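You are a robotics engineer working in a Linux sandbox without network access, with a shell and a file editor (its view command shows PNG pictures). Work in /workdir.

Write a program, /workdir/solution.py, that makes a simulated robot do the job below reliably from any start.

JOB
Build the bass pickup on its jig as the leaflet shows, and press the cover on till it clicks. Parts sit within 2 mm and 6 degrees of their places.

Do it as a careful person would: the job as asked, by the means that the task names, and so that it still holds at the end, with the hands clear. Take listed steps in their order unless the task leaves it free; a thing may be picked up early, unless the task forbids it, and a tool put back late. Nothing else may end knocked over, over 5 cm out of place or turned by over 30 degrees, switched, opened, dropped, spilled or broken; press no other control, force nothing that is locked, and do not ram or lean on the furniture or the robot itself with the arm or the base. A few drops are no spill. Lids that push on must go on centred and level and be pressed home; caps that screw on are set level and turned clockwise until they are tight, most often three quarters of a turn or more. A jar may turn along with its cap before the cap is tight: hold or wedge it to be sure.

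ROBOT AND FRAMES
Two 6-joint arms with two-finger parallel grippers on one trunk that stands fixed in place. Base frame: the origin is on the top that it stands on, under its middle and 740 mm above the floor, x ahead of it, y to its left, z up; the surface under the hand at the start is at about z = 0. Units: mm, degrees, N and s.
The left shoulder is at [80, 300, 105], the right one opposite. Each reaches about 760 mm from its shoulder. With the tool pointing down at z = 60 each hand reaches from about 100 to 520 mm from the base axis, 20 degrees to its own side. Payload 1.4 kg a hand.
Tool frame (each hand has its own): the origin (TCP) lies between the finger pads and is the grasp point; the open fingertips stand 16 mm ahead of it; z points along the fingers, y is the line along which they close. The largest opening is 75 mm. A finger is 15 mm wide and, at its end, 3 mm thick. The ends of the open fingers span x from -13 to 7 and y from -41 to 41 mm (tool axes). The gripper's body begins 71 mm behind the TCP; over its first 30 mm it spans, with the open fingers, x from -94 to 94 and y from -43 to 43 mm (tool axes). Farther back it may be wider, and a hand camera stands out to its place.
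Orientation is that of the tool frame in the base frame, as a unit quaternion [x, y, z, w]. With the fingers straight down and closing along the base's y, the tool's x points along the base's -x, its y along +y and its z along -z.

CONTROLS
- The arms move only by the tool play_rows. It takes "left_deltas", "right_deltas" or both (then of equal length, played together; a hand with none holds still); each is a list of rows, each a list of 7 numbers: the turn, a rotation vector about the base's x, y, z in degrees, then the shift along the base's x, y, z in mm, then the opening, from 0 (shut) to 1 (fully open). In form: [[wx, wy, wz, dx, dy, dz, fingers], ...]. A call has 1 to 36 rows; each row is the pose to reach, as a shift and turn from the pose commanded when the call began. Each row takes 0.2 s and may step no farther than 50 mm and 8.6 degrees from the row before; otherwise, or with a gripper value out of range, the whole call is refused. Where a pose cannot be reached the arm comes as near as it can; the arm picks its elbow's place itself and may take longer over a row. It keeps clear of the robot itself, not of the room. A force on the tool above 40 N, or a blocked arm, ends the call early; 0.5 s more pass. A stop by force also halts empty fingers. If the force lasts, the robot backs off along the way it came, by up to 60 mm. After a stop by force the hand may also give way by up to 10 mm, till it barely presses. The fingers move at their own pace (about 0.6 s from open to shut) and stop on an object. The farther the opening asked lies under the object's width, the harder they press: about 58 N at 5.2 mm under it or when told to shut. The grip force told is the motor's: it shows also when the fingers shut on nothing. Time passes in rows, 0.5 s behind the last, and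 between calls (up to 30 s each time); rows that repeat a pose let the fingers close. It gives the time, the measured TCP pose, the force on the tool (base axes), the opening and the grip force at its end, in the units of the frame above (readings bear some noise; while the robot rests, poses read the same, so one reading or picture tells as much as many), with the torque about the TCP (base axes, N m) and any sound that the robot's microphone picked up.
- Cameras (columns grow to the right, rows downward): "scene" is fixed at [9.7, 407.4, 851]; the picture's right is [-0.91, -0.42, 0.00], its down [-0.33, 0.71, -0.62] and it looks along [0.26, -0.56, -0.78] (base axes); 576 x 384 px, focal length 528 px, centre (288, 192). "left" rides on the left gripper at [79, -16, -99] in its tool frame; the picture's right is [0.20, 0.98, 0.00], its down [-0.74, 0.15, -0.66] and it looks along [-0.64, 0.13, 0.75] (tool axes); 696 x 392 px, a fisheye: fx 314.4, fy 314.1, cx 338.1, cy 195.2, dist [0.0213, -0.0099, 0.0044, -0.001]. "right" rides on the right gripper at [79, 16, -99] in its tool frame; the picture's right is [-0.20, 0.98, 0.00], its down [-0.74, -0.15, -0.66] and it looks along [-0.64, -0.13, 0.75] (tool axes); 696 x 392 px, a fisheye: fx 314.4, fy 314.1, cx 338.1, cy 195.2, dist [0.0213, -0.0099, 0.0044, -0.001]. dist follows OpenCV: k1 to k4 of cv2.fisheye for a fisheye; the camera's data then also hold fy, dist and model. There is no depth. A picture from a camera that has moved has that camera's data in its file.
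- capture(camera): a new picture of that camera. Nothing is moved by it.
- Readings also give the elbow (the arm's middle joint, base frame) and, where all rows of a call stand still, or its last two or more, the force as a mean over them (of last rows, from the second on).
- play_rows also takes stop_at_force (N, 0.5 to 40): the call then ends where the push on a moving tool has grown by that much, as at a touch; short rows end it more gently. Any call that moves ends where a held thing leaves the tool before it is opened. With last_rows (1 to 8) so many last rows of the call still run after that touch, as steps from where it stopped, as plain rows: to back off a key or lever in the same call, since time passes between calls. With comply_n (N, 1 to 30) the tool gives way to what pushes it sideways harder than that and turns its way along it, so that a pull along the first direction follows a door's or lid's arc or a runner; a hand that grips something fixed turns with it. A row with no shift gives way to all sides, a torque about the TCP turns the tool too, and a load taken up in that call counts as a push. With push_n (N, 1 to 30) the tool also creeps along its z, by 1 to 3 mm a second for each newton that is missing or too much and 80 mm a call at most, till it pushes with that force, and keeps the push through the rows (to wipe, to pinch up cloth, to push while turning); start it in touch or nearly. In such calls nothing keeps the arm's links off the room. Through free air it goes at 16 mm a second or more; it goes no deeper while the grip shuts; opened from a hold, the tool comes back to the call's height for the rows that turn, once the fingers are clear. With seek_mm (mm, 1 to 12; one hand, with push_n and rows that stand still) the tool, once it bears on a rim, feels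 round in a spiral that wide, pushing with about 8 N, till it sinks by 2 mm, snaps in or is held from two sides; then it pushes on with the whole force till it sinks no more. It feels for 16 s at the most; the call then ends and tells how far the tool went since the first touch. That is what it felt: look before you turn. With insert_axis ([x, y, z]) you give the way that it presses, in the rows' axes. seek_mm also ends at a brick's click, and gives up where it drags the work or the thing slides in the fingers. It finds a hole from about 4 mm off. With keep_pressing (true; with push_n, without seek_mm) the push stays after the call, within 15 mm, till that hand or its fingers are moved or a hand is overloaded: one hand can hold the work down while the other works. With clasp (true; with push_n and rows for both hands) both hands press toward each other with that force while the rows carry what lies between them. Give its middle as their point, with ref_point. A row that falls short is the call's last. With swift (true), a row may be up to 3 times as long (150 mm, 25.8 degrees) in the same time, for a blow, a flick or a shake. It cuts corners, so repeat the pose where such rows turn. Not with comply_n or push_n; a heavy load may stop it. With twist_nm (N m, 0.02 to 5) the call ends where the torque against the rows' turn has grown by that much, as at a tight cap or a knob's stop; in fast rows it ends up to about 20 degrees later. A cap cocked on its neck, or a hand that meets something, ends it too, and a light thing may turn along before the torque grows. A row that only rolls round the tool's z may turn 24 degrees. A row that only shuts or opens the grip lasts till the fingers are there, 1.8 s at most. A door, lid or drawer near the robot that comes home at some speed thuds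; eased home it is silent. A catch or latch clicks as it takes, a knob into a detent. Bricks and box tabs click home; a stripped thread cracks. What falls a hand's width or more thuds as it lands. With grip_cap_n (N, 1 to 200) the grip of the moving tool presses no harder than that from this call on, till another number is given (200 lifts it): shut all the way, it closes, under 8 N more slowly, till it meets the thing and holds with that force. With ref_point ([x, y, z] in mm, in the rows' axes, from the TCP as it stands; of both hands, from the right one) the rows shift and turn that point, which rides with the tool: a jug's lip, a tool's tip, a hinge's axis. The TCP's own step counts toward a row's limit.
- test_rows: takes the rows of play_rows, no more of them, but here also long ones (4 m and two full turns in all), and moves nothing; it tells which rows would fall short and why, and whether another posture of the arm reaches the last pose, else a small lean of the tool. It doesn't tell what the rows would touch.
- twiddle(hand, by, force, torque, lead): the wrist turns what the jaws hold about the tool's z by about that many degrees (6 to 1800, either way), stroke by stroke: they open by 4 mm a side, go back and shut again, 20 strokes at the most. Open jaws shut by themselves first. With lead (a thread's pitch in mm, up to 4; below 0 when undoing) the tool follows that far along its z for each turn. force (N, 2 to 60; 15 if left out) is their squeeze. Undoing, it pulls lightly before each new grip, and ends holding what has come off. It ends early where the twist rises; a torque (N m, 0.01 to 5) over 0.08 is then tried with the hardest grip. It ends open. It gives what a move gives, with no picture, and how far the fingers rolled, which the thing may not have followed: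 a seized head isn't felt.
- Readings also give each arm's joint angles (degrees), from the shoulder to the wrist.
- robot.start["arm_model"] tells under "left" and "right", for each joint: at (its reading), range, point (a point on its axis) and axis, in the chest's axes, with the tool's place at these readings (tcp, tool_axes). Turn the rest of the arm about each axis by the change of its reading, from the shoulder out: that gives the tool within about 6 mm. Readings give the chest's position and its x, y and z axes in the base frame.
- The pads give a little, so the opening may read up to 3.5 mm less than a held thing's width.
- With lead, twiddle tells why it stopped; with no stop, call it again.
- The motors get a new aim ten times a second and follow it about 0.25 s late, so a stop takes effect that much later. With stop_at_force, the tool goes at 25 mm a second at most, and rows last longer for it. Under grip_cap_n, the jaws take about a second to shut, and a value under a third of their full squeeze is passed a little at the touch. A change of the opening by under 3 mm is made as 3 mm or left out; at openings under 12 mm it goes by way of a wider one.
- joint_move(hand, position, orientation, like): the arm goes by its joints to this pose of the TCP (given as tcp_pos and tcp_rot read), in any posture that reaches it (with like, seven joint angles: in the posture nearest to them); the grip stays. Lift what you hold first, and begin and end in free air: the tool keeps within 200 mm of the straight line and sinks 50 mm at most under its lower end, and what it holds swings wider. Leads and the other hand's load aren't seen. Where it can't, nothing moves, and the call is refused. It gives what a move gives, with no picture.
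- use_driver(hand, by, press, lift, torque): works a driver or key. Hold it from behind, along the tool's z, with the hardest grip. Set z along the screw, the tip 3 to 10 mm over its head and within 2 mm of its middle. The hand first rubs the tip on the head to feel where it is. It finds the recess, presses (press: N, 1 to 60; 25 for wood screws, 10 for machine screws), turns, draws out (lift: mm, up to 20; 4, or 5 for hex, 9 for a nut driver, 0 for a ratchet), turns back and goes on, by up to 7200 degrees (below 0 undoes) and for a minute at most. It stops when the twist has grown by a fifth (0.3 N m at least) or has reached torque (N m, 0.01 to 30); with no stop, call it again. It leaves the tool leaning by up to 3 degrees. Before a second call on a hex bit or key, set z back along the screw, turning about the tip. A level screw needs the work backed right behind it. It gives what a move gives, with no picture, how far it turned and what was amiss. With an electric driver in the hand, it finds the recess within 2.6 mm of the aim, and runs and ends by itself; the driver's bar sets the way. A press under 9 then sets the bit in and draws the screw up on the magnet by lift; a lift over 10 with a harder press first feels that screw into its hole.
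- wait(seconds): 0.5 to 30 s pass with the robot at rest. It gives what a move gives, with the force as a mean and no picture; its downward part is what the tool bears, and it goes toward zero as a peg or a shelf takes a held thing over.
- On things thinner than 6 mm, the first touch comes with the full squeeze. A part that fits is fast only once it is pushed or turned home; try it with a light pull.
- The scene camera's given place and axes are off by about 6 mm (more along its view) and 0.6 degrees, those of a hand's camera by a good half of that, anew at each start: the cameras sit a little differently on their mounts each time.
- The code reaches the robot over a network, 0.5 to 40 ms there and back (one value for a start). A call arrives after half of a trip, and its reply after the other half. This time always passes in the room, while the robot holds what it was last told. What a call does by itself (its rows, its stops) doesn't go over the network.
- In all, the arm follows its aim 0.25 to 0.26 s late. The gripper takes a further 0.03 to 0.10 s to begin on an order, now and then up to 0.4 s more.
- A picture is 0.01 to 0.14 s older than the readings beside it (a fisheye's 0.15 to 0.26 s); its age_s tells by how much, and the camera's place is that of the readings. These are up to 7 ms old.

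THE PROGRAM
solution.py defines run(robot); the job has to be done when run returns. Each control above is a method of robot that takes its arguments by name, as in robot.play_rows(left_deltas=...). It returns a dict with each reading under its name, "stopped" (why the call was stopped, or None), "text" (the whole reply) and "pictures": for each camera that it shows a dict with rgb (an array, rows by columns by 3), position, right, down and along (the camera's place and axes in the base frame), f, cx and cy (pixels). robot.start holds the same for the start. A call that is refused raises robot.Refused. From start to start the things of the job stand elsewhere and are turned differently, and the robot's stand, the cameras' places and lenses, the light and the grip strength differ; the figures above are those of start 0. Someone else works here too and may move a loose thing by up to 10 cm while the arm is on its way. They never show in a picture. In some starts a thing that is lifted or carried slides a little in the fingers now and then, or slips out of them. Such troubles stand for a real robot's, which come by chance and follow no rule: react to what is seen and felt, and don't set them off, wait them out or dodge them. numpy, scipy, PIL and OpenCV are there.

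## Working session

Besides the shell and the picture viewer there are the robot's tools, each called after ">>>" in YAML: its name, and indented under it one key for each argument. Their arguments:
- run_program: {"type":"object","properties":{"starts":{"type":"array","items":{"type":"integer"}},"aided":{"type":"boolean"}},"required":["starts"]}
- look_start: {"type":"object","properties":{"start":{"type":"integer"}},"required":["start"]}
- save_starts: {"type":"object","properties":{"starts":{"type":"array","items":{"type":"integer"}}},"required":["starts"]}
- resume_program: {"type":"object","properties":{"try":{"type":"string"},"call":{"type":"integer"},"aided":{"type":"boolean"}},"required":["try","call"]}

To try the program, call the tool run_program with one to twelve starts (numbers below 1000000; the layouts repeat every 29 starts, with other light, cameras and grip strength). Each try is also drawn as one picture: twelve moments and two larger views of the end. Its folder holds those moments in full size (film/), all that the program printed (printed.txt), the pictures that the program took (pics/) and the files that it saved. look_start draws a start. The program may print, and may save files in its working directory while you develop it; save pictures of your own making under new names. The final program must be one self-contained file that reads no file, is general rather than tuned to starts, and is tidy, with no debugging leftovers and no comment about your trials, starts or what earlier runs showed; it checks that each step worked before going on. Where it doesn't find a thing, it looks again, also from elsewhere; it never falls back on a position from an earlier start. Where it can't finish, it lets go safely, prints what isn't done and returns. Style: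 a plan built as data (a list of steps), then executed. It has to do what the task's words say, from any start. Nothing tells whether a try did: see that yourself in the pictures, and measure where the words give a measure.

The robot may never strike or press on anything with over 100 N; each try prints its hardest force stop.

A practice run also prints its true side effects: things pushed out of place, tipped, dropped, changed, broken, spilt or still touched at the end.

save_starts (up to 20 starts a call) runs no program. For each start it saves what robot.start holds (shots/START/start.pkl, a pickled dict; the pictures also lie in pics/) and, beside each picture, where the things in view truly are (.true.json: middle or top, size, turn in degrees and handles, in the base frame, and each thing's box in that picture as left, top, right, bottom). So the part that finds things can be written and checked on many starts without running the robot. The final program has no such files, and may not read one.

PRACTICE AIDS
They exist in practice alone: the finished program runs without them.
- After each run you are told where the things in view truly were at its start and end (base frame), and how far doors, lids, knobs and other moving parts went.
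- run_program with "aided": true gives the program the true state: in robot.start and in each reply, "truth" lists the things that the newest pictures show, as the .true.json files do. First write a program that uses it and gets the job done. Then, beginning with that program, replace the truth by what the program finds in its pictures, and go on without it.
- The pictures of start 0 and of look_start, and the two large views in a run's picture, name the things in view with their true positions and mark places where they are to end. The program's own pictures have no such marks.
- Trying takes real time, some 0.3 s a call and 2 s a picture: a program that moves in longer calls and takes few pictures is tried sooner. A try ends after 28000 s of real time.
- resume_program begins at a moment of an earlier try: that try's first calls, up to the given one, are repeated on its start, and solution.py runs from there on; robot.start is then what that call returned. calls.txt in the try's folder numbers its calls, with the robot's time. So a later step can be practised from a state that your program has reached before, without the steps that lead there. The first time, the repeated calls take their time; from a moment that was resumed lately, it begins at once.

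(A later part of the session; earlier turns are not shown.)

>>> run_program:
  starts: [147,148,149,150,151,152]
  aided: true

```text
start 147: the program ran to its end; ended at 1378 s after 1073 calls; force stops 0; side effects: none; picture: runs/035_start147/film.png
truly, at the start (base frame, mm): brass base plate middle [179.0, 120.0, 19.0], turned 45.0 degrees; alnico bar middle [285.0, 197.0, 8.0], turned -81.0 degrees; wound coil middle [335.0, -4.0, 6.0], turned 95.0 degrees; wound coil middle [452.0, -30.0, 6.0], turned 79.0 degrees; pole piece middle [141.0, -57.0, 11.0], turned 94.0 degrees; pole piece middle [66.0, -79.0, 11.0], turned -144.0 degrees; pole piece middle [431.0, -295.0, 11.0], turned 164.0 degrees; pole piece middle [414.0, 56.0, 11.0], turned 173.0 degrees; pole piece middle [396.0, -276.0, 11.0], turned 176.0 degrees; pole piece middle [468.0, -151.0, 11.0], turned -56.0 degrees; pole piece middle [411.0, 10.0, 11.0], turned -145.0 degrees; pole piece middle [383.0, -157.0, 11.0], turned -1.0 degrees; pickup cover middle [373.0, 255.0, 11.0], turned 70.0 degrees; knurled post nut middle [408.0, -335.0, 5.0], turned 90.0 degrees; knurled post nut middle [348.0, -335.0, 5.0], turned 90.0 degrees; bridge bar middle [388.0, -395.0, 5.0], turned -90.0 degrees
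truly, at the end (base frame, mm): brass base plate middle [278.0, 0.0, 29.0], turned 90.0 degrees; wound coil middle [263.0, -1.0, 35.0], turned 90.0 degrees; wound coil middle [293.0, 0.0, 35.0], turned 90.0 degrees; pole piece middle [263.0, -29.0, 34.0], turned 83.0 degrees; pole piece middle [263.0, 28.0, 34.0], turned -141.0 degrees; pole piece middle [293.0, -10.0, 34.0], turned 169.0 degrees; pole piece middle [263.0, -10.0, 34.0], turned 152.0 degrees; pole piece middle [293.0, -29.0, 34.0], turned -131.0 degrees; pole piece middle [293.0, 9.0, 34.0], turned 12.0 degrees; pole piece middle [293.0, 28.0, 34.0], turned 88.0 degrees; pole piece middle [263.0, 9.0, 34.0], turned 40.0 degrees; pickup cover middle [278.0, 0.0, 33.0], turned -90.0 degrees; brass saddle middle [208.0, -395.0, 8.0], turned -84.0 degrees; brass saddle middle [268.0, -395.0, 8.0], turned -94.0 degrees; brass saddle middle [208.0, -335.0, 8.0], turned -99.0 degrees; brass saddle middle [268.0, -335.0, 8.0], turned -79.0 degrees
1073 The pickup is built and its cover has clicked.

start 148: the program ran to its end; ended at 1030 s after 874 calls; force stops 0; side effects: none; picture: runs/035_start148/film.png
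truly, at the start (base frame, mm): brass base plate middle [215.0, 24.0, 9.0], turned 99.0 degrees; alnico bar middle [358.0, 235.0, 18.0], turned -90.0 degrees; wound coil middle [164.0, -171.0, 6.0], turned 55.0 degrees; wound coil middle [382.0, -147.0, 6.0], turned 113.0 degrees; pole piece middle [428.0, -49.0, 11.0], turned -61.0 degrees; pole piece middle [469.0, -196.0, 11.0], turned -49.0 degrees; pole piece middle [360.0, 155.0, 11.0], turned 42.0 degrees; pole piece middle [514.0, -95.0, 11.0], turned 54.0 degrees; pole piece middle [401.0, 22.0, 11.0], turned -26.0 degrees; pole piece middle [440.0, -109.0, 11.0], turned -63.0 degrees; pickup cover middle [459.0, 111.0, 11.0], turned 70.0 degrees; knurled post nut middle [398.0, -285.0, 5.0], turned 90.0 degrees; knurled post nut middle [458.0, -285.0, 5.0], turned 90.0 degrees; bridge bar middle [438.0, -345.0, 5.0], turned -90.0 degrees; brass saddle middle [318.0, -285.0, 8.0], turned -79.0 degrees; brass saddle middle [318.0, -345.0, 8.0], turned -94.0 degrees
truly, at the end (base frame, mm): brass base plate middle [328.0, 50.0, 29.0], turned 90.0 degrees; wound coil middle [343.0, 50.0, 35.0], turned 90.0 degrees; wound coil middle [313.0, 50.0, 35.0], turned 90.0 degrees; pole piece middle [313.0, 60.0, 34.0], turned -43.0 degrees; pole piece middle [343.0, 60.0, 34.0], turned -95.0 degrees; pole piece middle [313.0, 41.0, 34.0], turned 124.0 degrees; pole piece middle [343.0, 79.0, 34.0], turned 113.0 degrees; pole piece middle [343.0, 22.0, 34.0], turned 31.0 degrees; pole piece middle [313.0, 22.0, 34.0], turned -86.0 degrees; pole piece middle [343.0, 41.0, 34.0], turned -11.0 degrees; pole piece middle [313.0, 79.0, 34.0], turned -39.0 degrees; pickup cover middle [328.0, 50.0, 33.0], turned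 90.0 degrees; brass saddle middle [258.0, -345.0, 8.0], turned -84.0 degrees; brass saddle middle [318.0, -345.0, 8.0], turned -94.0 degrees; brass saddle middle [258.0, -285.0, 8.0], turned -99.0 degrees; brass saddle middle [318.0, -285.0, 8.0], turned -79.0 degrees
874 The pickup is built and its cover has clicked.

start 149: the program ran to its end; ended at 965 s after 831 calls; force stops 0; side effects: none; picture: runs/035_start149/film.png
truly, at the start (base frame, mm): brass base plate middle [435.0, 204.0, 9.0], turned -35.0 degrees; alnico bar middle [358.0, 135.0, 18.0], turned -90.0 degrees; wound coil middle [180.0, -7.0, 6.0], turned 143.0 degrees; wound coil middle [148.0, -92.0, 6.0], turned -21.0 degrees; pole piece middle [300.0, -2.0, 20.0], turned -44.0 degrees; pole piece middle [374.0, -253.0, 11.0], turned -55.0 degrees; pole piece middle [555.0, -262.0, 11.0], turned 10.0 degrees; pole piece middle [479.0, -1.0, 11.0], turned -131.0 degrees; pole piece middle [397.0, -78.0, 11.0], turned -46.0 degrees; pole piece middle [435.0, -175.0, 11.0], turned -7.0 degrees; pole piece middle [225.0, -281.0, 11.0], turned 83.0 degrees; pole piece middle [481.0, -272.0, 11.0], turned 97.0 degrees; pickup cover middle [455.0, 77.0, 11.0], turned 160.0 degrees; knurled post nut middle [398.0, -385.0, 5.0], turned 90.0 degrees; knurled post nut middle [458.0, -385.0, 5.0], turned 90.0 degrees; brass saddle middle [318.0, -385.0, 8.0], turned -79.0 degrees
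truly, at the end (base frame, mm): brass base plate middle [328.0, -50.0, 29.0], turned -90.0 degrees; pole piece middle [313.0, -79.0, 34.0], turned -57.0 degrees; pole piece middle [343.0, -22.0, 34.0], turned -13.0 degrees; pole piece middle [343.0, -79.0, 34.0], turned 60.0 degrees; pole piece middle [313.0, -41.0, 34.0], turned -113.0 degrees; pole piece middle [313.0, -60.0, 34.0], turned -46.0 degrees; pole piece middle [313.0, -22.0, 34.0], turned 13.0 degrees; pole piece middle [343.0, -41.0, 34.0], turned 83.0 degrees; pole piece middle [344.0, -60.0, 34.0], turned 149.0 degrees; pickup cover middle [328.0, -50.0, 33.0], turned 90.0 degrees; brass saddle middle [258.0, -445.0, 8.0], turned -84.0 degrees; brass saddle middle [258.0, -385.0, 8.0], turned -99.0 degrees; brass saddle middle [318.0, -445.0, 8.0], turned -94.0 degrees; brass saddle middle [318.0, -385.0, 8.0], turned -79.0 degrees; knurled post nut middle [398.0, -385.0, 5.0], turned 90.0 degrees; bridge bar middle [438.0, -445.0, 5.0], turned -90.0 degrees
831 The pickup is built and its cover has clicked.

start 150: the program ran to its end; ended at 1621 s after 1272 calls; force stops 0; side effects: pu cover is still touched; picture: runs/035_start150/film.png
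truly, at the start (base frame, mm): brass base plate middle [191.0, -44.0, 9.0], turned -74.0 degrees; alnico bar middle [358.0, 235.0, 18.0], turned -90.0 degrees; wound coil middle [90.0, -47.0, 6.0], turned 90.0 degrees; wound coil middle [441.0, -128.0, 6.0], turned 59.0 degrees; pole piece middle [497.0, 165.0, 11.0], turned -129.0 degrees; pole piece middle [242.0, 146.0, 11.0], turned -58.0 degrees; pole piece middle [399.0, 112.0, 11.0], turned -57.0 degrees; pole piece middle [415.0, 215.0, 11.0], turned -88.0 degrees; pole piece middle [302.0, -8.0, 20.0], turned 162.0 degrees; pole piece middle [297.0, 30.0, 20.0], turned 80.0 degrees; pole piece middle [115.0, -167.0, 11.0], turned 133.0 degrees; pole piece middle [318.0, -247.0, 11.0], turned -61.0 degrees; pickup cover middle [434.0, 6.0, 11.0], turned 117.0 degrees; knurled post nut middle [398.0, -285.0, 5.0], turned 90.0 degrees; knurled post nut middle [458.0, -285.0, 5.0], turned 90.0 degrees; bridge bar middle [438.0, -345.0, 5.0], turned -90.0 degrees
truly, at the end (base frame, mm): brass base plate middle [328.0, 50.0, 29.0], turned -90.0 degrees; wound coil middle [343.0, 50.0, 35.0], turned -90.0 degrees; wound coil middle [314.0, 50.0, 35.0], turned 90.0 degrees; pole piece middle [343.0, 79.0, 34.0], turned -171.0 degrees; pole piece middle [313.0, 40.0, 34.0], turned -69.0 degrees; pole piece middle [313.0, 78.0, 34.0], turned -104.0 degrees; pole piece middle [313.0, 21.0, 34.0], turned 168.0 degrees; pole piece middle [341.0, 61.0, 46.0], turned 109.0 degrees; pole piece middle [343.0, 41.0, 34.0], turned 108.0 degrees; pole piece middle [343.0, 22.0, 34.0], turned -22.0 degrees; pickup cover middle [209.0, 13.0, 33.0], turned -2.0 degrees; brass saddle middle [258.0, -285.0, 8.0], turned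 -99.0 degrees; brass saddle middle [318.0, -285.0, 8.0], turned -79.0 degrees; knurled post nut middle [398.0, -285.0, 5.0], turned 90.0 degrees; brass saddle middle [258.0, -345.0, 8.0], turned -84.0 degrees; brass saddle middle [318.0, -345.0, 8.0], turned -94.0 degrees
CRASH TimeoutError('step too long')

start 151: the program ran to its end; ended at 1041 s after 812 calls; force stops 0; side effects: none; picture: runs/035_start151/film.png
truly, at the start (base frame, mm): brass base plate middle [362.0, 190.0, 9.0], turned -92.0 degrees; alnico bar middle [290.0, 186.0, 8.0], turned -91.0 degrees; wound coil middle [183.0, -51.0, 6.0], turned 10.0 degrees; wound coil middle [364.0, -237.0, 6.0], turned 95.0 degrees; pole piece middle [113.0, 0.0, 11.0], turned -41.0 degrees; pole piece middle [198.0, -9.0, 11.0], turned -22.0 degrees; pole piece middle [308.0, -154.0, 11.0], turned -90.0 degrees; pole piece middle [462.0, -253.0, 11.0], turned -60.0 degrees; pole piece middle [157.0, 60.0, 11.0], turned 38.0 degrees; pole piece middle [415.0, -235.0, 11.0], turned -83.0 degrees; pickup cover middle [395.0, 15.0, 11.0], turned -37.0 degrees; knurled post nut middle [408.0, -335.0, 5.0], turned 90.0 degrees; knurled post nut middle [348.0, -335.0, 5.0], turned 90.0 degrees; bridge bar middle [388.0, -395.0, 5.0], turned -90.0 degrees; brass saddle middle [268.0, -335.0, 8.0], turned -79.0 degrees; brass saddle middle [268.0, -395.0, 8.0], turned -94.0 degrees
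truly, at the end (base frame, mm): brass base plate middle [278.0, 0.0, 29.0], turned -90.0 degrees; alnico bar middle [278.0, 0.0, 26.0], turned 90.0 degrees; wound coil middle [293.0, 0.0, 35.0], turned 90.0 degrees; wound coil middle [263.0, 0.0, 35.0], turned 90.0 degrees; pole piece middle [293.0, -10.0, 34.0], turned -66.0 degrees; pole piece middle [263.0, -29.0, 34.0], turned -24.0 degrees; pole piece middle [263.0, 9.0, 34.0], turned 63.0 degrees; pole piece middle [293.0, -29.0, 34.0], turned -69.0 degrees; pole piece middle [263.0, 29.0, 34.0], turned 59.0 degrees; pole piece middle [293.0, 9.0, 34.0], turned -16.0 degrees; pole piece middle [263.0, -10.0, 34.0], turned 40.0 degrees; pickup cover middle [278.0, 0.0, 33.0], turned -90.0 degrees; brass saddle middle [208.0, -395.0, 8.0], turned -84.0 degrees; brass saddle middle [268.0, -395.0, 8.0], turned -94.0 degrees; brass saddle middle [208.0, -335.0, 8.0], turned -99.0 degrees; brass saddle middle [268.0, -335.0, 8.0], turned -79.0 degrees
812 The pickup is built and its cover has clicked.

start 152: the program ran to its end; ended at 1412 s after 1093 calls; force stops 0; side effects: none; picture: runs/035_start152/film.png
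truly, at the start (base frame, mm): brass base plate middle [218.0, 79.0, 19.0], turned -31.0 degrees; alnico bar middle [334.0, 46.0, 8.0], turned -82.0 degrees; wound coil middle [419.0, -305.0, 6.0], turned 13.0 degrees; wound coil middle [172.0, -98.0, 6.0], turned -32.0 degrees; pole piece middle [213.0, -225.0, 11.0], turned -97.0 degrees; pole piece middle [417.0, -35.0, 11.0], turned 1.0 degrees; pole piece middle [466.0, -103.0, 11.0], turned -36.0 degrees; pole piece middle [256.0, -121.0, 11.0], turned -178.0 degrees; pole piece middle [302.0, -161.0, 20.0], turned -69.0 degrees; pole piece middle [254.0, -175.0, 11.0], turned -72.0 degrees; pole piece middle [335.0, -455.0, 11.0], turned 170.0 degrees; pole piece middle [437.0, -162.0, 11.0], turned 155.0 degrees; pickup cover middle [406.0, 141.0, 11.0], turned 102.0 degrees; knurled post nut middle [398.0, -485.0, 5.0], turned 90.0 degrees; knurled post nut middle [458.0, -485.0, 5.0], turned 90.0 degrees; brass saddle middle [318.0, -485.0, 8.0], turned -79.0 degrees
truly, at the end (base frame, mm): brass base plate middle [328.0, -150.0, 29.0], turned -90.0 degrees; wound coil middle [342.0, -150.0, 35.0], turned 90.0 degrees; pole piece middle [313.0, -160.0, 34.0], turned -101.0 degrees; pole piece middle [343.0, -160.0, 34.0], turned -15.0 degrees; pole piece middle [342.0, -178.0, 34.0], turned -79.0 degrees; pole piece middle [313.0, -121.0, 34.0], turned 176.0 degrees; pole piece middle [313.0, -141.0, 34.0], turned -75.0 degrees; pole piece middle [343.0, -141.0, 34.0], turned -151.0 degrees; pole piece middle [313.0, -179.0, 34.0], turned 152.0 degrees; pickup cover middle [328.0, -150.0, 33.0], turned 90.0 degrees; brass saddle middle [258.0, -485.0, 8.0], turned -99.0 degrees; brass saddle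 middle [258.0, -545.0, 8.0], turned -84.0 degrees; brass saddle middle [318.0, -485.0, 8.0], turned -79.0 degrees; brass saddle middle [319.0, -544.0, 8.0], turned -102.0 degrees; knurled post nut middle [398.0, -485.0, 5.0], turned 90.0 degrees; bridge bar middle [438.0, -545.0, 5.0], turned -90.0 degrees
1093 The pickup is built and its cover has clicked.
```

```bash
cd /workdir && python3 dev/rep.py 035 | cut -c1-700; grep -H "PRESSED\|NOT SEATED\|LANDED\|DROP" runs/035_start150/dev.txt | cut -c1-220
```

```text
035_start147  [36] [36] baR433t11+ baL240+ coL406+ coR468+ [203] poR251+ poL450 !265 {263,-29,34,83,0 f} poL424+ poR344+ poR218+ poR425 !458 {482,-144,5,-66,90 f473,-147,5,90} <476 no hand gets at pole piece.> poR328+ poR362+ poR441t91~ <612 no hand gets at pole piece.> poR300 !642 {348,-185,11,0,180 f339,-187,11,0} <648 no hand gets at pole piece.> poR301+ poL364t90~ poL315t90~ poR311t90~ poR301t90 <901 pole piece isn't where it was.> poL485t90~ poR340t90 <968 pole piece isn't where it was.> poR299+ [1016] coL307+ snap@11.4 DONE 1073c 1296s
035_start148  [38] [38] baL320+ baL316+ coR365+ coL484+ [194] poL448+ poL343 !261 {313,22,34,-86,0 f253,73,5,90} poL239+ poR454+ poR434+ poR507 !495 {493,-83,11,50,0 f503,-83,11,0} poR493+ poR290+ poR431 !647 {343,41,34,-12,0 f252,73,4,90,385,-8,12,0} poR437+ poL298t89~ poL281+ [822] coL451+ snap@14.0 DONE 874c 993s
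035_start149  [38] poR358~ [71] baL375+ baL332+ coL335+ coR206+ [212] poR287+ poR376 !268 {314,-78,34,-57,0 f411,-192,11,0,377,-94,11,0} poR378+ poR487+ poR367+ poR290 !447 {374,-229,11,-49,0 f349,-246,11,0} poR294+ poR139+ poR395 !576 {490,-272,11,96,0 f529,-282,11,0,463,-291,11,0} poR404+ poR469 <662 fingers don't get round pole piece.> poR469 <693 fingers don't get round pole piece.> poR469+ [743] coL446 <765 left arm stopped held thing left tool; comma> coL445+ snap@18.4 DONE 831c 942s
035_start150  [40] poL376~ poR379~ [114] baR281+ baL313+ coR429+ coL367 <243 left arm stopped held thing left tool; comma> faR331t90~ faR282t90~ coL328+ [372] poR355+ poL299 !428 {313,21,34,167,0 f408,103,11,0,250,133,11,0} poL400+ poL253+ poL373+ poL467 !620 {479,126,5,-107,90 f487,118,5,90} poR279+ poR136+ poL464t90~ poL297+ [842] <842 no hand gets at pole piece.> coL490 <978 cover doesn't go in.>~ coL303 <1124 cover doesn't go in.>~ coR387 <1270 cover doesn't go in.>~ 1272c 1968s
035_start151  [36] poL313~ [72] baL325+ baL260~ baL166+ coR279 <194 coil isn't where it was.> coR312+ coR284+ [280] poR323+ poL304 !341 {263,-29,34,-24,0 f160,59,11,0,222,98,11,0,216,22,11,0} poL319+ poL259+ poL260+ poR289 !518 {263,-29,34,-24,0 f304,-93,11,0} poR320+ poR304+ poR362 !646 {293,-10,34,-66,0 f341,-81,11,0} poR356+ poR406+ [749] coR461+ snap@15.7 DONE 812c 1025s
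035_start152  [38] poR282~ [76] baR409t9+ baL378+ coR229+ coR365+ [231] poR266+ poR233 !290 {313,-122,34,175,0 f442,-165,11,0,252,-72,11,0} poR298+ poR173+ poR405+ poR454 !486 {313,-179,34,152,0 f403,-146,11,0} poR376+ poR446+ poR323 !614 {343,-160,34,-16,0 f350,-253,5,90} poR295t90~ poR297+ poR387t90 <730 pole piece isn't where it was.> poR442t90 <747 pole piece isn't where it was.> poR325 <792 pole piece isn't where it was.> poR362 <820 fingers have missed pole piece.> <1017 FAILED no pole piece is to be seen> [1017] coL384 <1021 cover isn't where it was.> coL472+ snap@13.5 DONE 1093c 1333s
runs/035_start150/dev.txt:428 DROP pole piece 7 9
runs/035_start150/dev.txt:446 LANDED pole piece [([313.0, 21.0, 34.0], 167.0, 0)] found [([408.0, 103.0, 11.0], 0), ([250.0, 133.0, 11.0], 0)]
runs/035_start150/dev.txt:620 DROP pole piece 4 7
runs/035_start150/dev.txt:629 LANDED pole piece [([479.0, 126.0, 5.0], -107.0, 90)] found [([487.0, 118.0, 5.0], 90)]
runs/035_start150/dev.txt:735   PRESSED 47.7 aimed 44.8
runs/035_start150/dev.txt:792   PRESSED 47.2 aimed 44.8
```

```bash
cd /workdir && awk '$1>=700 && $1<=850' runs/035_start150/dev.txt | cut -c1-200
```

```text
701   look r 0.4s ji89 st97 ba98 *po93 co99 ra100 co91 po84
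703   lower [0 0] 0.1,-0.7,23.9/1 F 1.7
704   look r 0.3s ji89 st97 ba92 *po86 co99 ra100 co89 po86
712   lower [0 0] 0.6,-0.7,21.1/1 0.4,-0.8,20.7/3 -0.6,-0.2,18.4/2 -0.4,0.1,17.1/2 -1.1,0.7,13.4/1 -0.5,0.3,12.2/4 -0.7,0.3,7.3/2 -0.7,0.3,4.3/3 F 0.5
716   look r 0.5s ji91 st91 ba92 co100 ra100 co88 po79
716   SEATED True 0.89 [-0.  -0.1  1.2  0.1 -0.  80. ] [([343.0, 21.0, 34.0], -22.0, 0)]
716 STEP 12 fit ('pole piece 7',) t888.5
720   look l 1.4s co99 ji90 st100 ba98 co99 ra100 co90 po89
721   look l 1.4s co99 ji92 st100 ba91 co100 ra100 co97 po85
724   look l 1.5s co100 ji93 st100 ba100 co95 co85 po78
725   look l 1.6s co100 ji88 st100 ba100 co91 co84 po73
735   PRESSED 47.7 aimed 44.8
737 TAKE pole piece [487. 119.   5.] t90 left r464 grip [-13.  -0.  21.] [-76.  -0. 163.] 22.5
739   look l 1.5s co100 po94
750   look l 0.3s co91 po80
753   look l 1.3s co96 *po88
753   held w 8.0 [ 0.1  0.  -0.5  0.3 -0.3  3.7]
754 PUT pole piece on [260.  80.]
756   look l 0.9s co100 ji92 ba88 co100 co88 *po89
770   lower [0 0] 0.4,-0.7,11.3/5 -0.6,-0.0,7.2/4 0.6,0.2,5.2/4 -0.8,0.7,3.0/4 -0.8,0.7,3.0/4 -0.9,0.6,2.1/3 -0.4,0.5,1.6/3 -0.2,0.6,1.2/4 -0.1,0.5,1.1/5 -0.0,0.5,1.0/7 -0.0,0.6,1.0/10 -0.1,1.0,0.8/14
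776   look l 0.6s co99 ji95 st97 ba75 co94 co84 po98 +pole@261,81,11
779   look l 1.0s co99 ji92 st100 ba96 co99 ra100 co91
780   look l 1.3s co99 ji93 st100 ba96 co98 ra100 co97
792   PRESSED 47.2 aimed 44.8
795   look l 1.8s co100 ji91 st100 ba100 co89 co93 po91
796   look l 2.0s co100 ji91 st100 ba100 co89 co91 po93
796 STEP 13 fit ('pole piece 8',) t998.5
799   look l 1.3s co98 ji89 st100 ba98 co100 ra100 co96 po80 +pole@307,113,12t90
800   look l 1.3s co99 ji93 st100 ba98 co100 ra100 co97 po80
803   look l 1.7s co100 ji92 st99 co90 co86 po96 po89
804   look l 1.7s co100 ji93 st100 co90 co86 po96 po100
806 TAKE pole piece [261.  81.  11.] t0 left r297 grip [ 0.  0. 30.] [  0.   0. -22.] 22.5
808   look l 0.6s ji93 st97 ba77 co91 ra98 co88 po87 po86
820   look l 0.5s ji78 st98 ra97 po92 po65
823   look l 0.6s ji91 st97 ba59 ra99 *po85 po75
823   held w 8.0 [-1.   0.4  0.6 -0.   0.4  0. ]
824 PUT pole piece on coil
826   look l 0.4s ji91 st100 ba98 co100 ra100 co96 *po95
829   lower [0 0] 0.6,-0.2,24.6/4 1.0,-0.4,20.9/3 F -0.5
830   look l 0.5s ji89 st95 ba96 co100 ra100 co98 *po100 po36?
838   lower [0 0] 0.3,-1.2,19.9/4 0.9,-1.1,19.2/4 0.3,-0.5,18.5/3 -0.2,0.5,15.2/1 0.1,0.9,12.0/2 -0.2,0.7,9.1/2 -0.3,0.4,6.3/3 -0.1,0.6,4.8/5 F 0.9
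842   look l 0.4s ji92 st100 ba98 co100 ra100 co97 po68
842   SEATED True 0.83 [ -0.   -0.1   0.1  -0.   -0.1 100. ] [([343.0, 78.0, 34.0], -171.0, 180)]
842 STEP 14 fit ('cover',) t1056.0
842 PRINT Trying again: no hand gets at the pole piece.
842 RECOVER t1056.0
845   look l 1.4s co99 ji94 st100 ba94 co100 ra100 co93
847 TAKE cover [445.  -3.  11.] t0 left r490 grip [ 3. -0. 25.] [ 16.  -0. 179.] 68.4
849   look l 2.1s co97 ji84 ra100 co96
```

```bash
cd /workdir && awk '$1>=605 && $1<=900' runs/035_start152/dev.txt | cut -c1-170
```

```text
608   look r 0.7s po86 ra100
611   look r 0.6s *po81 ra100
611   held w 8.2 [-0.  -0.   0.8  0.   0.1 -2.1]
612 PUT pole piece on coil
614 DROP pole piece 11 14
614 PRINT Trying again: dropped on purpose.
614 RECOVER t695.2
617   look r 0.7s co99 ba98 st95 co100 ji94 co94 ra100 po57 +pole@350,-253,5t90
620   look r 1.2s ba76 st95 co100 ji96 co90 ra100 po74
620 LANDED pole piece [([343.0, -160.0, 34.0], -16.0, 0)] found [([350.0, -253.0, 5.0], 90)]
623   look r 0.5s co100 ba100 st98 co100 ji92 co94 ra100 po72
624   look r 0.5s co100 ba100 st99 co100 ji91 co95 ra100 po71
627   look r 0.8s ba92 st98 co93 ji89 co86
628   look r 0.6s ba79 st97 co93 ji90 co86
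630   TEST 4 row 3, 4 (row 3: joint 6 at its end (1 is at the shoulder); short by 31.0 mm and 148.0 deg
631   TEST 4 row 3, 4 (row 3: joint 6 at its end (1 is at the shoulder); short by 24.0 mm and 133.0 deg
633 TAKE pole piece [ 351. -253.    5.] t90 right r295 grip [-12.   0.  -0.] [  -0. -136.   -0.] 22.5
635   look r 0.8s ba83 ba76 st96 ji94 co77 ra100 po87
646   look r 0.4s ba28? st85 ji97 ra97 po88
649   look r 0.7s ba66 st100 co59 ji91 ra100 *po60
649   held w 8.2 [ 0.9  0.  -0.5  0.1 -0.  -0.9]
650 PUT pole piece on [ 356. -288.]
652   look r 0.7s ba86 co84 ji97 ra100 po62 *po34?
663   lower [0 0] 1.6,-0.4,10.2/1 0.1,-0.0,8.4/2 0.1,-0.0,6.6/3 -1.0,-0.4,4.8/2 -1.7,-0.8,2.0/1 -0.7,-0.5,1.4/1 0.1,-0.2,0.2/0 0.9,-0.2,-1.2/2 1.2,-0.2,-2.9/4 1.2,0.2,-3.
669   look r 0.9s ba98 co100 ji95 co87 ra100 po50 po91 +pole@357,-289,11
672   look r 0.5s co99 ba96 st98 co100 ji91 co93 ra100 po96
673   look r 0.5s co100 ba100 st98 co100 ji92 co93 ra100 po96
676   look r 0.9s ba87 st98 co92 ji92 co86
677   look r 0.8s ba95 st98 co93 ji92 co86
679 TAKE pole piece [ 357. -289.   11.] t0 right r297 grip [ 0.  0. 30.] [ 0.  0. 16.] 22.5
681   look r 0.8s ba95 co100 ji93 co87 ra100 po63 po92 po62 +pole@463,-482,5t90
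692   look r 0.5s ba100 co100 ji95 co87 ra100 po63 po94 po71
695   look r 1.2s ba98 co100 ji94 co87 ra100 po66 *po72 po68 po71 +pole@320,-477,11
695   held w 8.2 [0.5 0.2 0.9 0.  0.  1.2]
696 PUT pole piece on coil
698   look r 0.5s co99 ba98 st95 co100 ji90 co95 ra100 *po55
701   lower [0 0] 0.5,-0.2,26.6/2 0.5,0.6,22.2/0 F 0.6
702   look r 0.5s co99 ba97 st95 co100 ji90 co93 ra100 *po74
714   lower [0 0] 1.1,1.5,19.0/-1 0.9,1.2,19.1/-1 0.2,1.0,19.0/-1 -0.4,0.1,18.3/-1 -0.3,-0.5,18.3/1 0.1,-0.6,18.4/2 -0.6,-0.1,16.1/1 -0.3,-0.6,14.5/3 -0.4,-0.5,10.6/3 -0.
718   look r 0.5s co99 ba96 st96 co98 ji92 co100 ra100
718   SEATED True 0.84 [-0.   0.1  0.2 -0.1  0.  80. ] [([343.0, -141.0, 34.0], -152.0, 0)]
718 STEP 13 fit ('pole piece 8',) t813.0
721   look r 0.5s co100 ba98 st97 co98 ji90 co100 ra100
722   look r 0.5s co100 ba98 st97 co98 ji90 co100 ra100
725   look r 1.1s ba100 st98 co97 ji89 co95
726   look r 0.7s ba93 st98 co98 ji89 co94
728 TAKE pole piece [ 400. -484.    5.] t90 right r387 grip [-13.   0.   1.] [  -0. -130.   -0.] 22.5
730   look r 2.2s ba58 co76 ji86 co78 ra93 po9! po34! -pole@320,-477,11
730 PRINT Trying again: the pole piece isn't where it was.
730 RECOVER t826.9
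733   look r 0.5s po29!
736   look r 0.5s co99 ba97 st95 co98 ji91 co100 ra100
737   look r 0.5s co100 ba97 st94 co98 ji90 co100 ra100
740   look r 1.1s ba100 st100 co99 ji91 co95
741   look r 0.9s ba76 st99 co98 ji91 co95
743   TEST 5 row 4, 5 (row 4: joint 6 at its end (1 is at the shoulder); short by 30.0 mm and 149.0 deg
745 TAKE pole piece [ 463. -482.    5.] t90 right r442 grip [-12.  -0.  23.] [-67.  -0. 167.] 22.5
747   look r 1.7s ba52? ji91 co87 -pole@463,-482,5t90
747 PRINT Trying again: the pole piece isn't where it was.
747 RECOVER t852.1
750   look r 1.7s ba94 co100 ji91 co90 ra99
753   look r 0.5s co100 ba94 st97 co98 ji89 co100 ra100
754   look r 0.5s co100 ba98 st97 co98 ji88 co100 ra100
757   look r 1.1s ba92 st99 co100 ji93 co92
758   look r 0.7s ba100 st98 co100 ji89 co92
761   look r 1.4s ba94 co100 ji90 co92 ra100
764   look r 0.7s 
767   look r 1.2s 
770   look r 0.5s 
773   look r 1.7s ba78 ba82 co100 ji92 co97 ra100
776   look r 1.0s ra100
779   look r 0.4s ji96 ra100
782   look r 1.2s ra100
785   look r 1.2s ji99 co99 ra100 po81 po78 po75 +pole@264,-481,11 +pole@322,-482,11 +pole@323,-539,11
788   look r 1.3s ra100 po79 po82 -pole@264,-481,11
790 TAKE pole piece [ 323. -491.   11.] t0 right r325 grip [ 0.  0. 30.] [  0.   0. -18.] 22.5
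792   look r 1.1s po52!
792 PRINT Trying again: the pole piece isn't where it was.
792 RECOVER t927.1
795   look r 0.9s ra100 po70
798   look r 0.5s co100 ba95 st99 co98 ji86 co100 ra100
799   look r 0.5s co100 ba97 st98 co98 ji89 co100 ra100
802   look r 1.2s ba97 st97 co98 ji90 co95
803   look r 1.2s ba79 st94 co98 ji89 co94
805 TAKE pole piece [ 322. -550.   11.] t0 right r362 grip [ 0.  0. 30.] [  0.   0. -69.] 22.5
808   look r 0.9s po80
818   look r 1.3s po46!
820 PRINT Trying again: the fingers have missed the pole piece.
820 RECOVER t968.9
823   look r 0.8s po58 +pole@390,-554,5t90
826   look r 0.5s co100 ba95 st95 co99 ji91 co100 ra100
827   look r 0.5s co100 ba95 st95 co99 ji90 co100 ra100
830   look r 1.2s ba90 st95 co100 ji91 co94
831   look r 1.2s ba82 st97 co100 ji88 co93
834   look r 1.6s ba87 ba63 co100 co87 ra100 -pole@390,-554,5t90
837   look r 1.0s po58 +pole@393,-558,5t90
840   look r 1.5s ra100 -pole@393,-558,5t90
843   look r 1.0s ra100
846   look r 1.3s 
849   look r 1.1s 
852   look r 1.4s ra100
855   look r 0.4s ra100
858   look r 1.7s ba76 ba82 co100 ji94 co97 ra99
861   look r 2.0s 
864   look r 0.5s 
867   look r 1.0s ra100
870   look r 0.7s ba92 co100 ji95 co100 ra100
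873   look r 0.9s ra100
876   look r 0.9s ra100
879   look r 3.6s ra100
882   look r 0.9s ra100
885   look r 0.5s ba97 st100 co97 ji94 co100 ra100
888   look r 1.3s ji98 co99 ra100 po83 po81 +pole@264,-480,11 +pole@327,-480,11
891   look r 0.8s ra100 -pole@327,-480,11 -pole@264,-480,11
892   TEST 4 row 3, 4 (row 3: joint 6 at its end (1 is at the shoulder); short by 29.0 mm and 155.0 deg
895   look r 0.5s ba67 st98 co100 ji92 ra100
898   look r 0.4s ba77 co100 ji91 co100 ra100
```

```bash
cd /workdir && cat dev/sh.py; awk '$1>=424 && $1<=470' runs/035_start150/dev.txt | cut -c1-150; python3 dev/sh.py 035_start150 3 1 - 431 435 724 725 780 795
```

```text
import gzip,pickle,sys,cv2,glob,numpy as np
# sh.py run[_start] cols scale box|- n n n   (drawn views v###.png, box in units of the 696x392 picture)
run=sys.argv[1].split('_'); d=glob.glob(f'/workdir/runs/{int(run[0]):03d}_start{run[1] if len(run)>1 else "*"}')[0]
cols,sc=int(sys.argv[2]),float(sys.argv[3]); box=None if sys.argv[4]=='-' else list(map(int,sys.argv[4].split(',')))
ims=[]
for n in sys.argv[5:]:
    if n[0]=='r': im=np.ascontiguousarray(pickle.load(gzip.open(f'{d}/s{int(n[1:]):03d}.pkl'))['pic']['rgb'][...,::-1]).astype(np.uint8); im=cv2.resize(im[::-1,::-1] if im.shape[1]==696 else im,(1392,784),interpolation=cv2.INTER_CUBIC)
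    else: im=cv2.imread(f'{d}/v{int(n):03d}.jpg')
    if box: x,y,w,h=[2*b for b in box]; im=im[y:y+h,x:x+w]
    im=cv2.resize(im,None,fx=sc/2,fy=sc/2,interpolation=cv2.INTER_AREA if sc<2 else cv2.INTER_CUBIC); cv2.putText(im,n,(im.shape[1]-45,15),0,.5,(0,255,255),1); ims.append(im)
while len(ims)%cols: ims.append(ims[0]*0)
cv2.imwrite('/workdir/tmp/a.png',np.vstack([np.hstack(ims[i:i+cols]) for i in range(0,len(ims),cols)]))
425   look l 0.4s po98 po96 po96 ji95 st99 po100 ba58 po85 co100 ra97 *po74 co100
425   held w 8.4 [ 0.2 -0.8  2.1 -0.1  0.2  0. ]
426 PUT pole piece on coil
428 DROP pole piece 7 9
428 PRINT Trying again: dropped on purpose.
428 RECOVER t551.8
431   look l 0.3s co100 po91 po97 po94 ji95 st100 ba80 co100 ra100 co90
434   look l 0.6s co98 po93 po100 ji95 st98 po96 ba60 co100 ra100 co87
437   look l 0.7s co99 po96 ji82 ba91 co100 ra100 co91
440   look l 0.3s co99 po93 po100 po98 ji91 st98 ba61 po87 co100 co91
443   look l 0.5s co99 po87 ji92 st99 po96 ba70 co100 ra100 po91 co86
446   look l 0.5s po98 ji94 st97 po89 ba83 co99 ra100 co88
446 LANDED pole piece [([313.0, 21.0, 34.0], 167.0, 0)] found [([408.0, 103.0, 11.0], 0), ([250.0, 133.0, 11.0], 0)]
449   look l 0.4s co100 po94 po95 po96 ji93 st100 ba86 co100 ra100 co91
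450   look l 0.4s co99 po96 po97 po98 ji94 st100 ba80 co100 ra100 co90
453   look l 0.8s co100 po96 po96 po100 ji92 st100 po96 ba90 co100 co85
454   look l 0.7s co100 po93 po100 po100 ji92 st100 po96 ba97 co100 co83
456 TAKE pole piece [408. 103.  11.] t0 left r400 grip [ 0.  0. 30.] [  0.   0. -33.] 22.5
458   look l 0.8s co100 po91 po96 po97 ji96 st100 co99 ra100 co94
469   look l 0.7s co100 po92 po93 po96 ji98 co99 co92Traceback (most recent call last):
  File "/workdir/dev/sh.py", line 3, in <module>
    run=sys.argv[1].split('_'); d=glob.glob(f'/workdir/runs/{int(run[0]):03d}_start{run[1] if len(run)>1 else "*"}')[0]
                                  ~~~~~~~~~~~~~~~~~~~~~~~~~~~~~~~~~~~~~~~~~~~~~~~~~~~~~~~~~~~~~~~~~~~~~~~~~~~~~~~~~~^^^
IndexError: list index out of range
```

```bash
cd /workdir && python3 dev/sh.py 035_150 2 1 - 431 434 446 716 724 725 780 795
```

```text
(no output)
```

View /workdir/tmp/a.png

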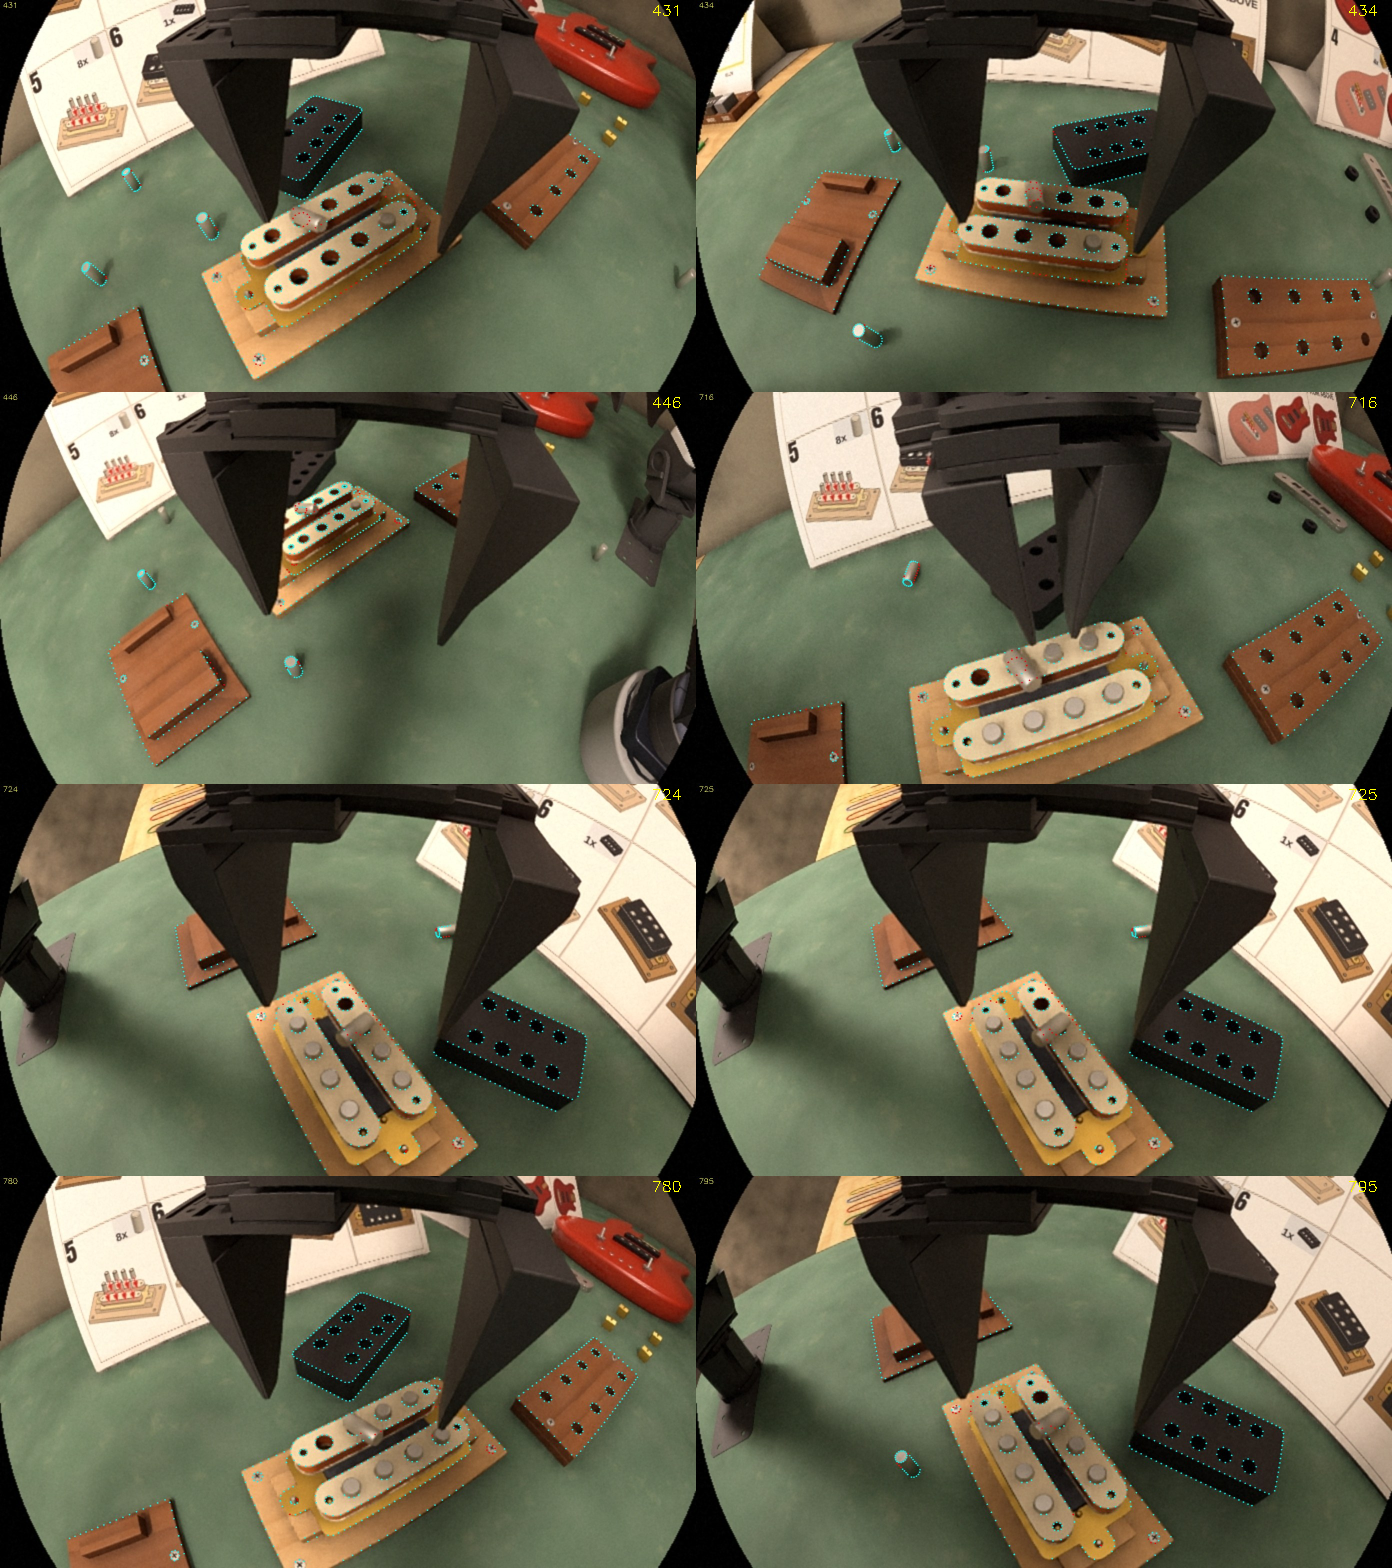

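```bash
cd /workdir && sed -n 1,130p src/50_bench.py
```

```text
# ---------------------------------------------------------------- the things on the bench

@dataclass(eq=False)
class Kind:
    name: str
    shape: Shape
    colours: tuple
    count: int = 1      # of how many such things track is kept
    fixed: bool = False
    tip: float = 0      # the height of the fingertips over its foot when it is held
    entry: float = 0    # the height over its seat at which it first meets the work
    rest: float = 0     # the height over its seat down to which the hand can bring it
    force: float = 30   # of the grip, in N
    fallen: object = None    # the kind that stands for it when it has fallen and lies any way up


JIG = Kind("jig", jig_shape(), (PINE,), fixed=True)
STAND = Kind("stand", stand_shape(), (WALNUT,), fixed=True)
RACK = Kind("rack", rack_shape(), (WALNUT,), fixed=True)
PLATE = Kind("base plate", plate_shape(), (BRASS, GLARE), tip=0, entry=7, force=45)
COVER = Kind("cover", cover_shape(), (BLACK,), tip=8, entry=19, rest=1.5, force=25)
FALLEN_COIL = Kind("fallen coil", coil_shape(fallen=True), (CREAM, GLARE, STEEL, BRASS, *BROWN), count=0, force=25)
FALLEN_BAR = Kind("fallen bar", bar_shape(fallen=True), (SLATE, BLACK), count=0)
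COIL = Kind("coil", coil_shape(), (CREAM, GLARE), count=2, tip=2.5, entry=9, force=25, fallen=FALLEN_COIL)
BAR = Kind("bar", bar_shape(), (SLATE,), tip=1.5, entry=3, fallen=FALLEN_BAR)
POLE = Kind("pole piece", pole_shape(), (STEEL, SLATE, GLARE), count=12, tip=14, entry=18.2, rest=8)
KINDS = [JIG, STAND, RACK, PLATE, COVER, COIL, BAR, POLE, FALLEN_COIL, FALLEN_BAR]

LYING = flat(z=POLE.shape.size[0] / 2) @ pose(rot((0, np.pi / 2, 0))) @ flat(z=-POLE.shape.size[2] / 2)
UPENDED = flat(z=POLE.shape.size[2]) @ DOWN
ROBOT = [prism(104, 104, 52, 0, 60), prism(80, 80, 40, 0, 500),
         *(prism(84, 84, 42, 0, 140, (60, y)) for y in (-300, 300))]
FIT_ERROR = spread(.08, .06)


def upright(kind):
    return next(k for k in KINDS if kind in (k, k.fallen))


def resting(shape, R):
    """The pose of a shape that is turned by R and has its middle over the origin and its lowest corner at zero."""
    return pose(R, UP * (np.abs(R[2]) @ shape.size) / 2) @ flat(z=-shape.size[2] / 2)


class Thing:
    """Its pose T is in the base frame, or in the tool frame of the arm that holds it."""

    def __init__(self, kind, T):
        self.kind, self.T = kind, T
        self.holder, self.seen, self.fit = None, None, None
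        self.built = self.sits = False    # it has been put in its seat; it has been seen to sit there
        self.hits = self.misses = 0

    def shift(self, correction):
        self.T = self.T @ step_of(correction)

    @property
    def shape(self):
        return self.kind.shape

    @property
    def middle(self):
        return apply(self.T, UP * self.shape.size[2] / 2)

    @property
    def points(self):
        return apply(self.T, self.shape.edges[:, :3])

    @property
    def solids(self):
        return moved(self.shape.solids, self.T)

    @property
    def loose(self):
        return not (self.kind.fixed or self.built or self.holder)

    @property
    def lying(self):
        return self.kind is POLE and bool(tilt(self.T) > 45)

    @property
    def fallen(self):
        return self.shape.two_faced

    def breadth(self, held):
        """Its size between the fingers when it has this pose in the tool frame."""
        across = np.abs(held[1, :3])
        return across[1:] @ self.shape.size[1:] if self.fallen else self.shape.size[across.argmax()]

    def play(self, turn, shift):
        """The covariance of a twist about level axes or, if it is held, about the tool's between the fingertips."""
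        into = adjoint(inv(self.T) @ pose(p=.75 * TIP if self.holder else self.T[:3, 3]))
        return into @ spread(turn, shift) @ into.T

    def slide(self):
        """The covariance of a slide in the fingers, which goes mostly downward."""
        down = np.r_[0, 0, 0, (self.holder.tool @ self.T)[2, :3]]
        share = .3 if self.kind is POLE else 1
        return self.play((1, 5, 1), (2, .2, 2)) * share ** 2 + np.outer(down, down) * 2 ** 2


class Ground:
    """A map of where the bare mat, or a known thing on it, has been seen."""
    CELL, CORNER = 4, np.array([-100, -720])

    def __init__(self):
        self.bare, self.covered = np.zeros((2, 210, 360), np.uint8)
        xy = np.indices(self.bare.shape).transpose(1, 2, 0) * self.CELL + self.CORNER
        self.points = np.dstack([xy, np.zeros(self.bare.shape, int)])
        self.depth, self.wall = np.zeros((2, *self.bare.shape))

    def cells(self, points):
        cells = ((points[:, :2] - self.CORNER) / self.CELL).round().astype(int)
        return np.clip(cells, 0, np.subtract(self.bare.shape, 1))

    def note(self, view, camera, things):
        ahead = apply(inv(camera), self.points)
        near = np.linalg.norm(ahead, axis=2) < 2.2 * camera[2, 3]
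        uv = view.pixels(ahead[near])
        self.bare[near] |= view.inside(uv) & (view.colour_at(uv) == MAT)
        for thing in things:
            cv2.fillConvexPoly(self.covered, cv2.convexHull(self.cells(thing.points)[:, ::-1].astype(np.int32)), 1)
        self.depth = cv2.distanceTransform(1 - (self.bare | self.covered), cv2.DIST_L2, 5) * self.CELL

    def find_walls(self, beyond):
        """Wide unknown things beyond this x, such as a leaflet, are taken to rise steeply behind their near edge."""
        _, labels = cv2.connectedComponents((self.depth > 12).astype(np.uint8))
        wide = cv2.dilate(np.isin(labels, labels[self.depth > 70]).astype(np.uint8), np.ones((7, 7), np.uint8))
```

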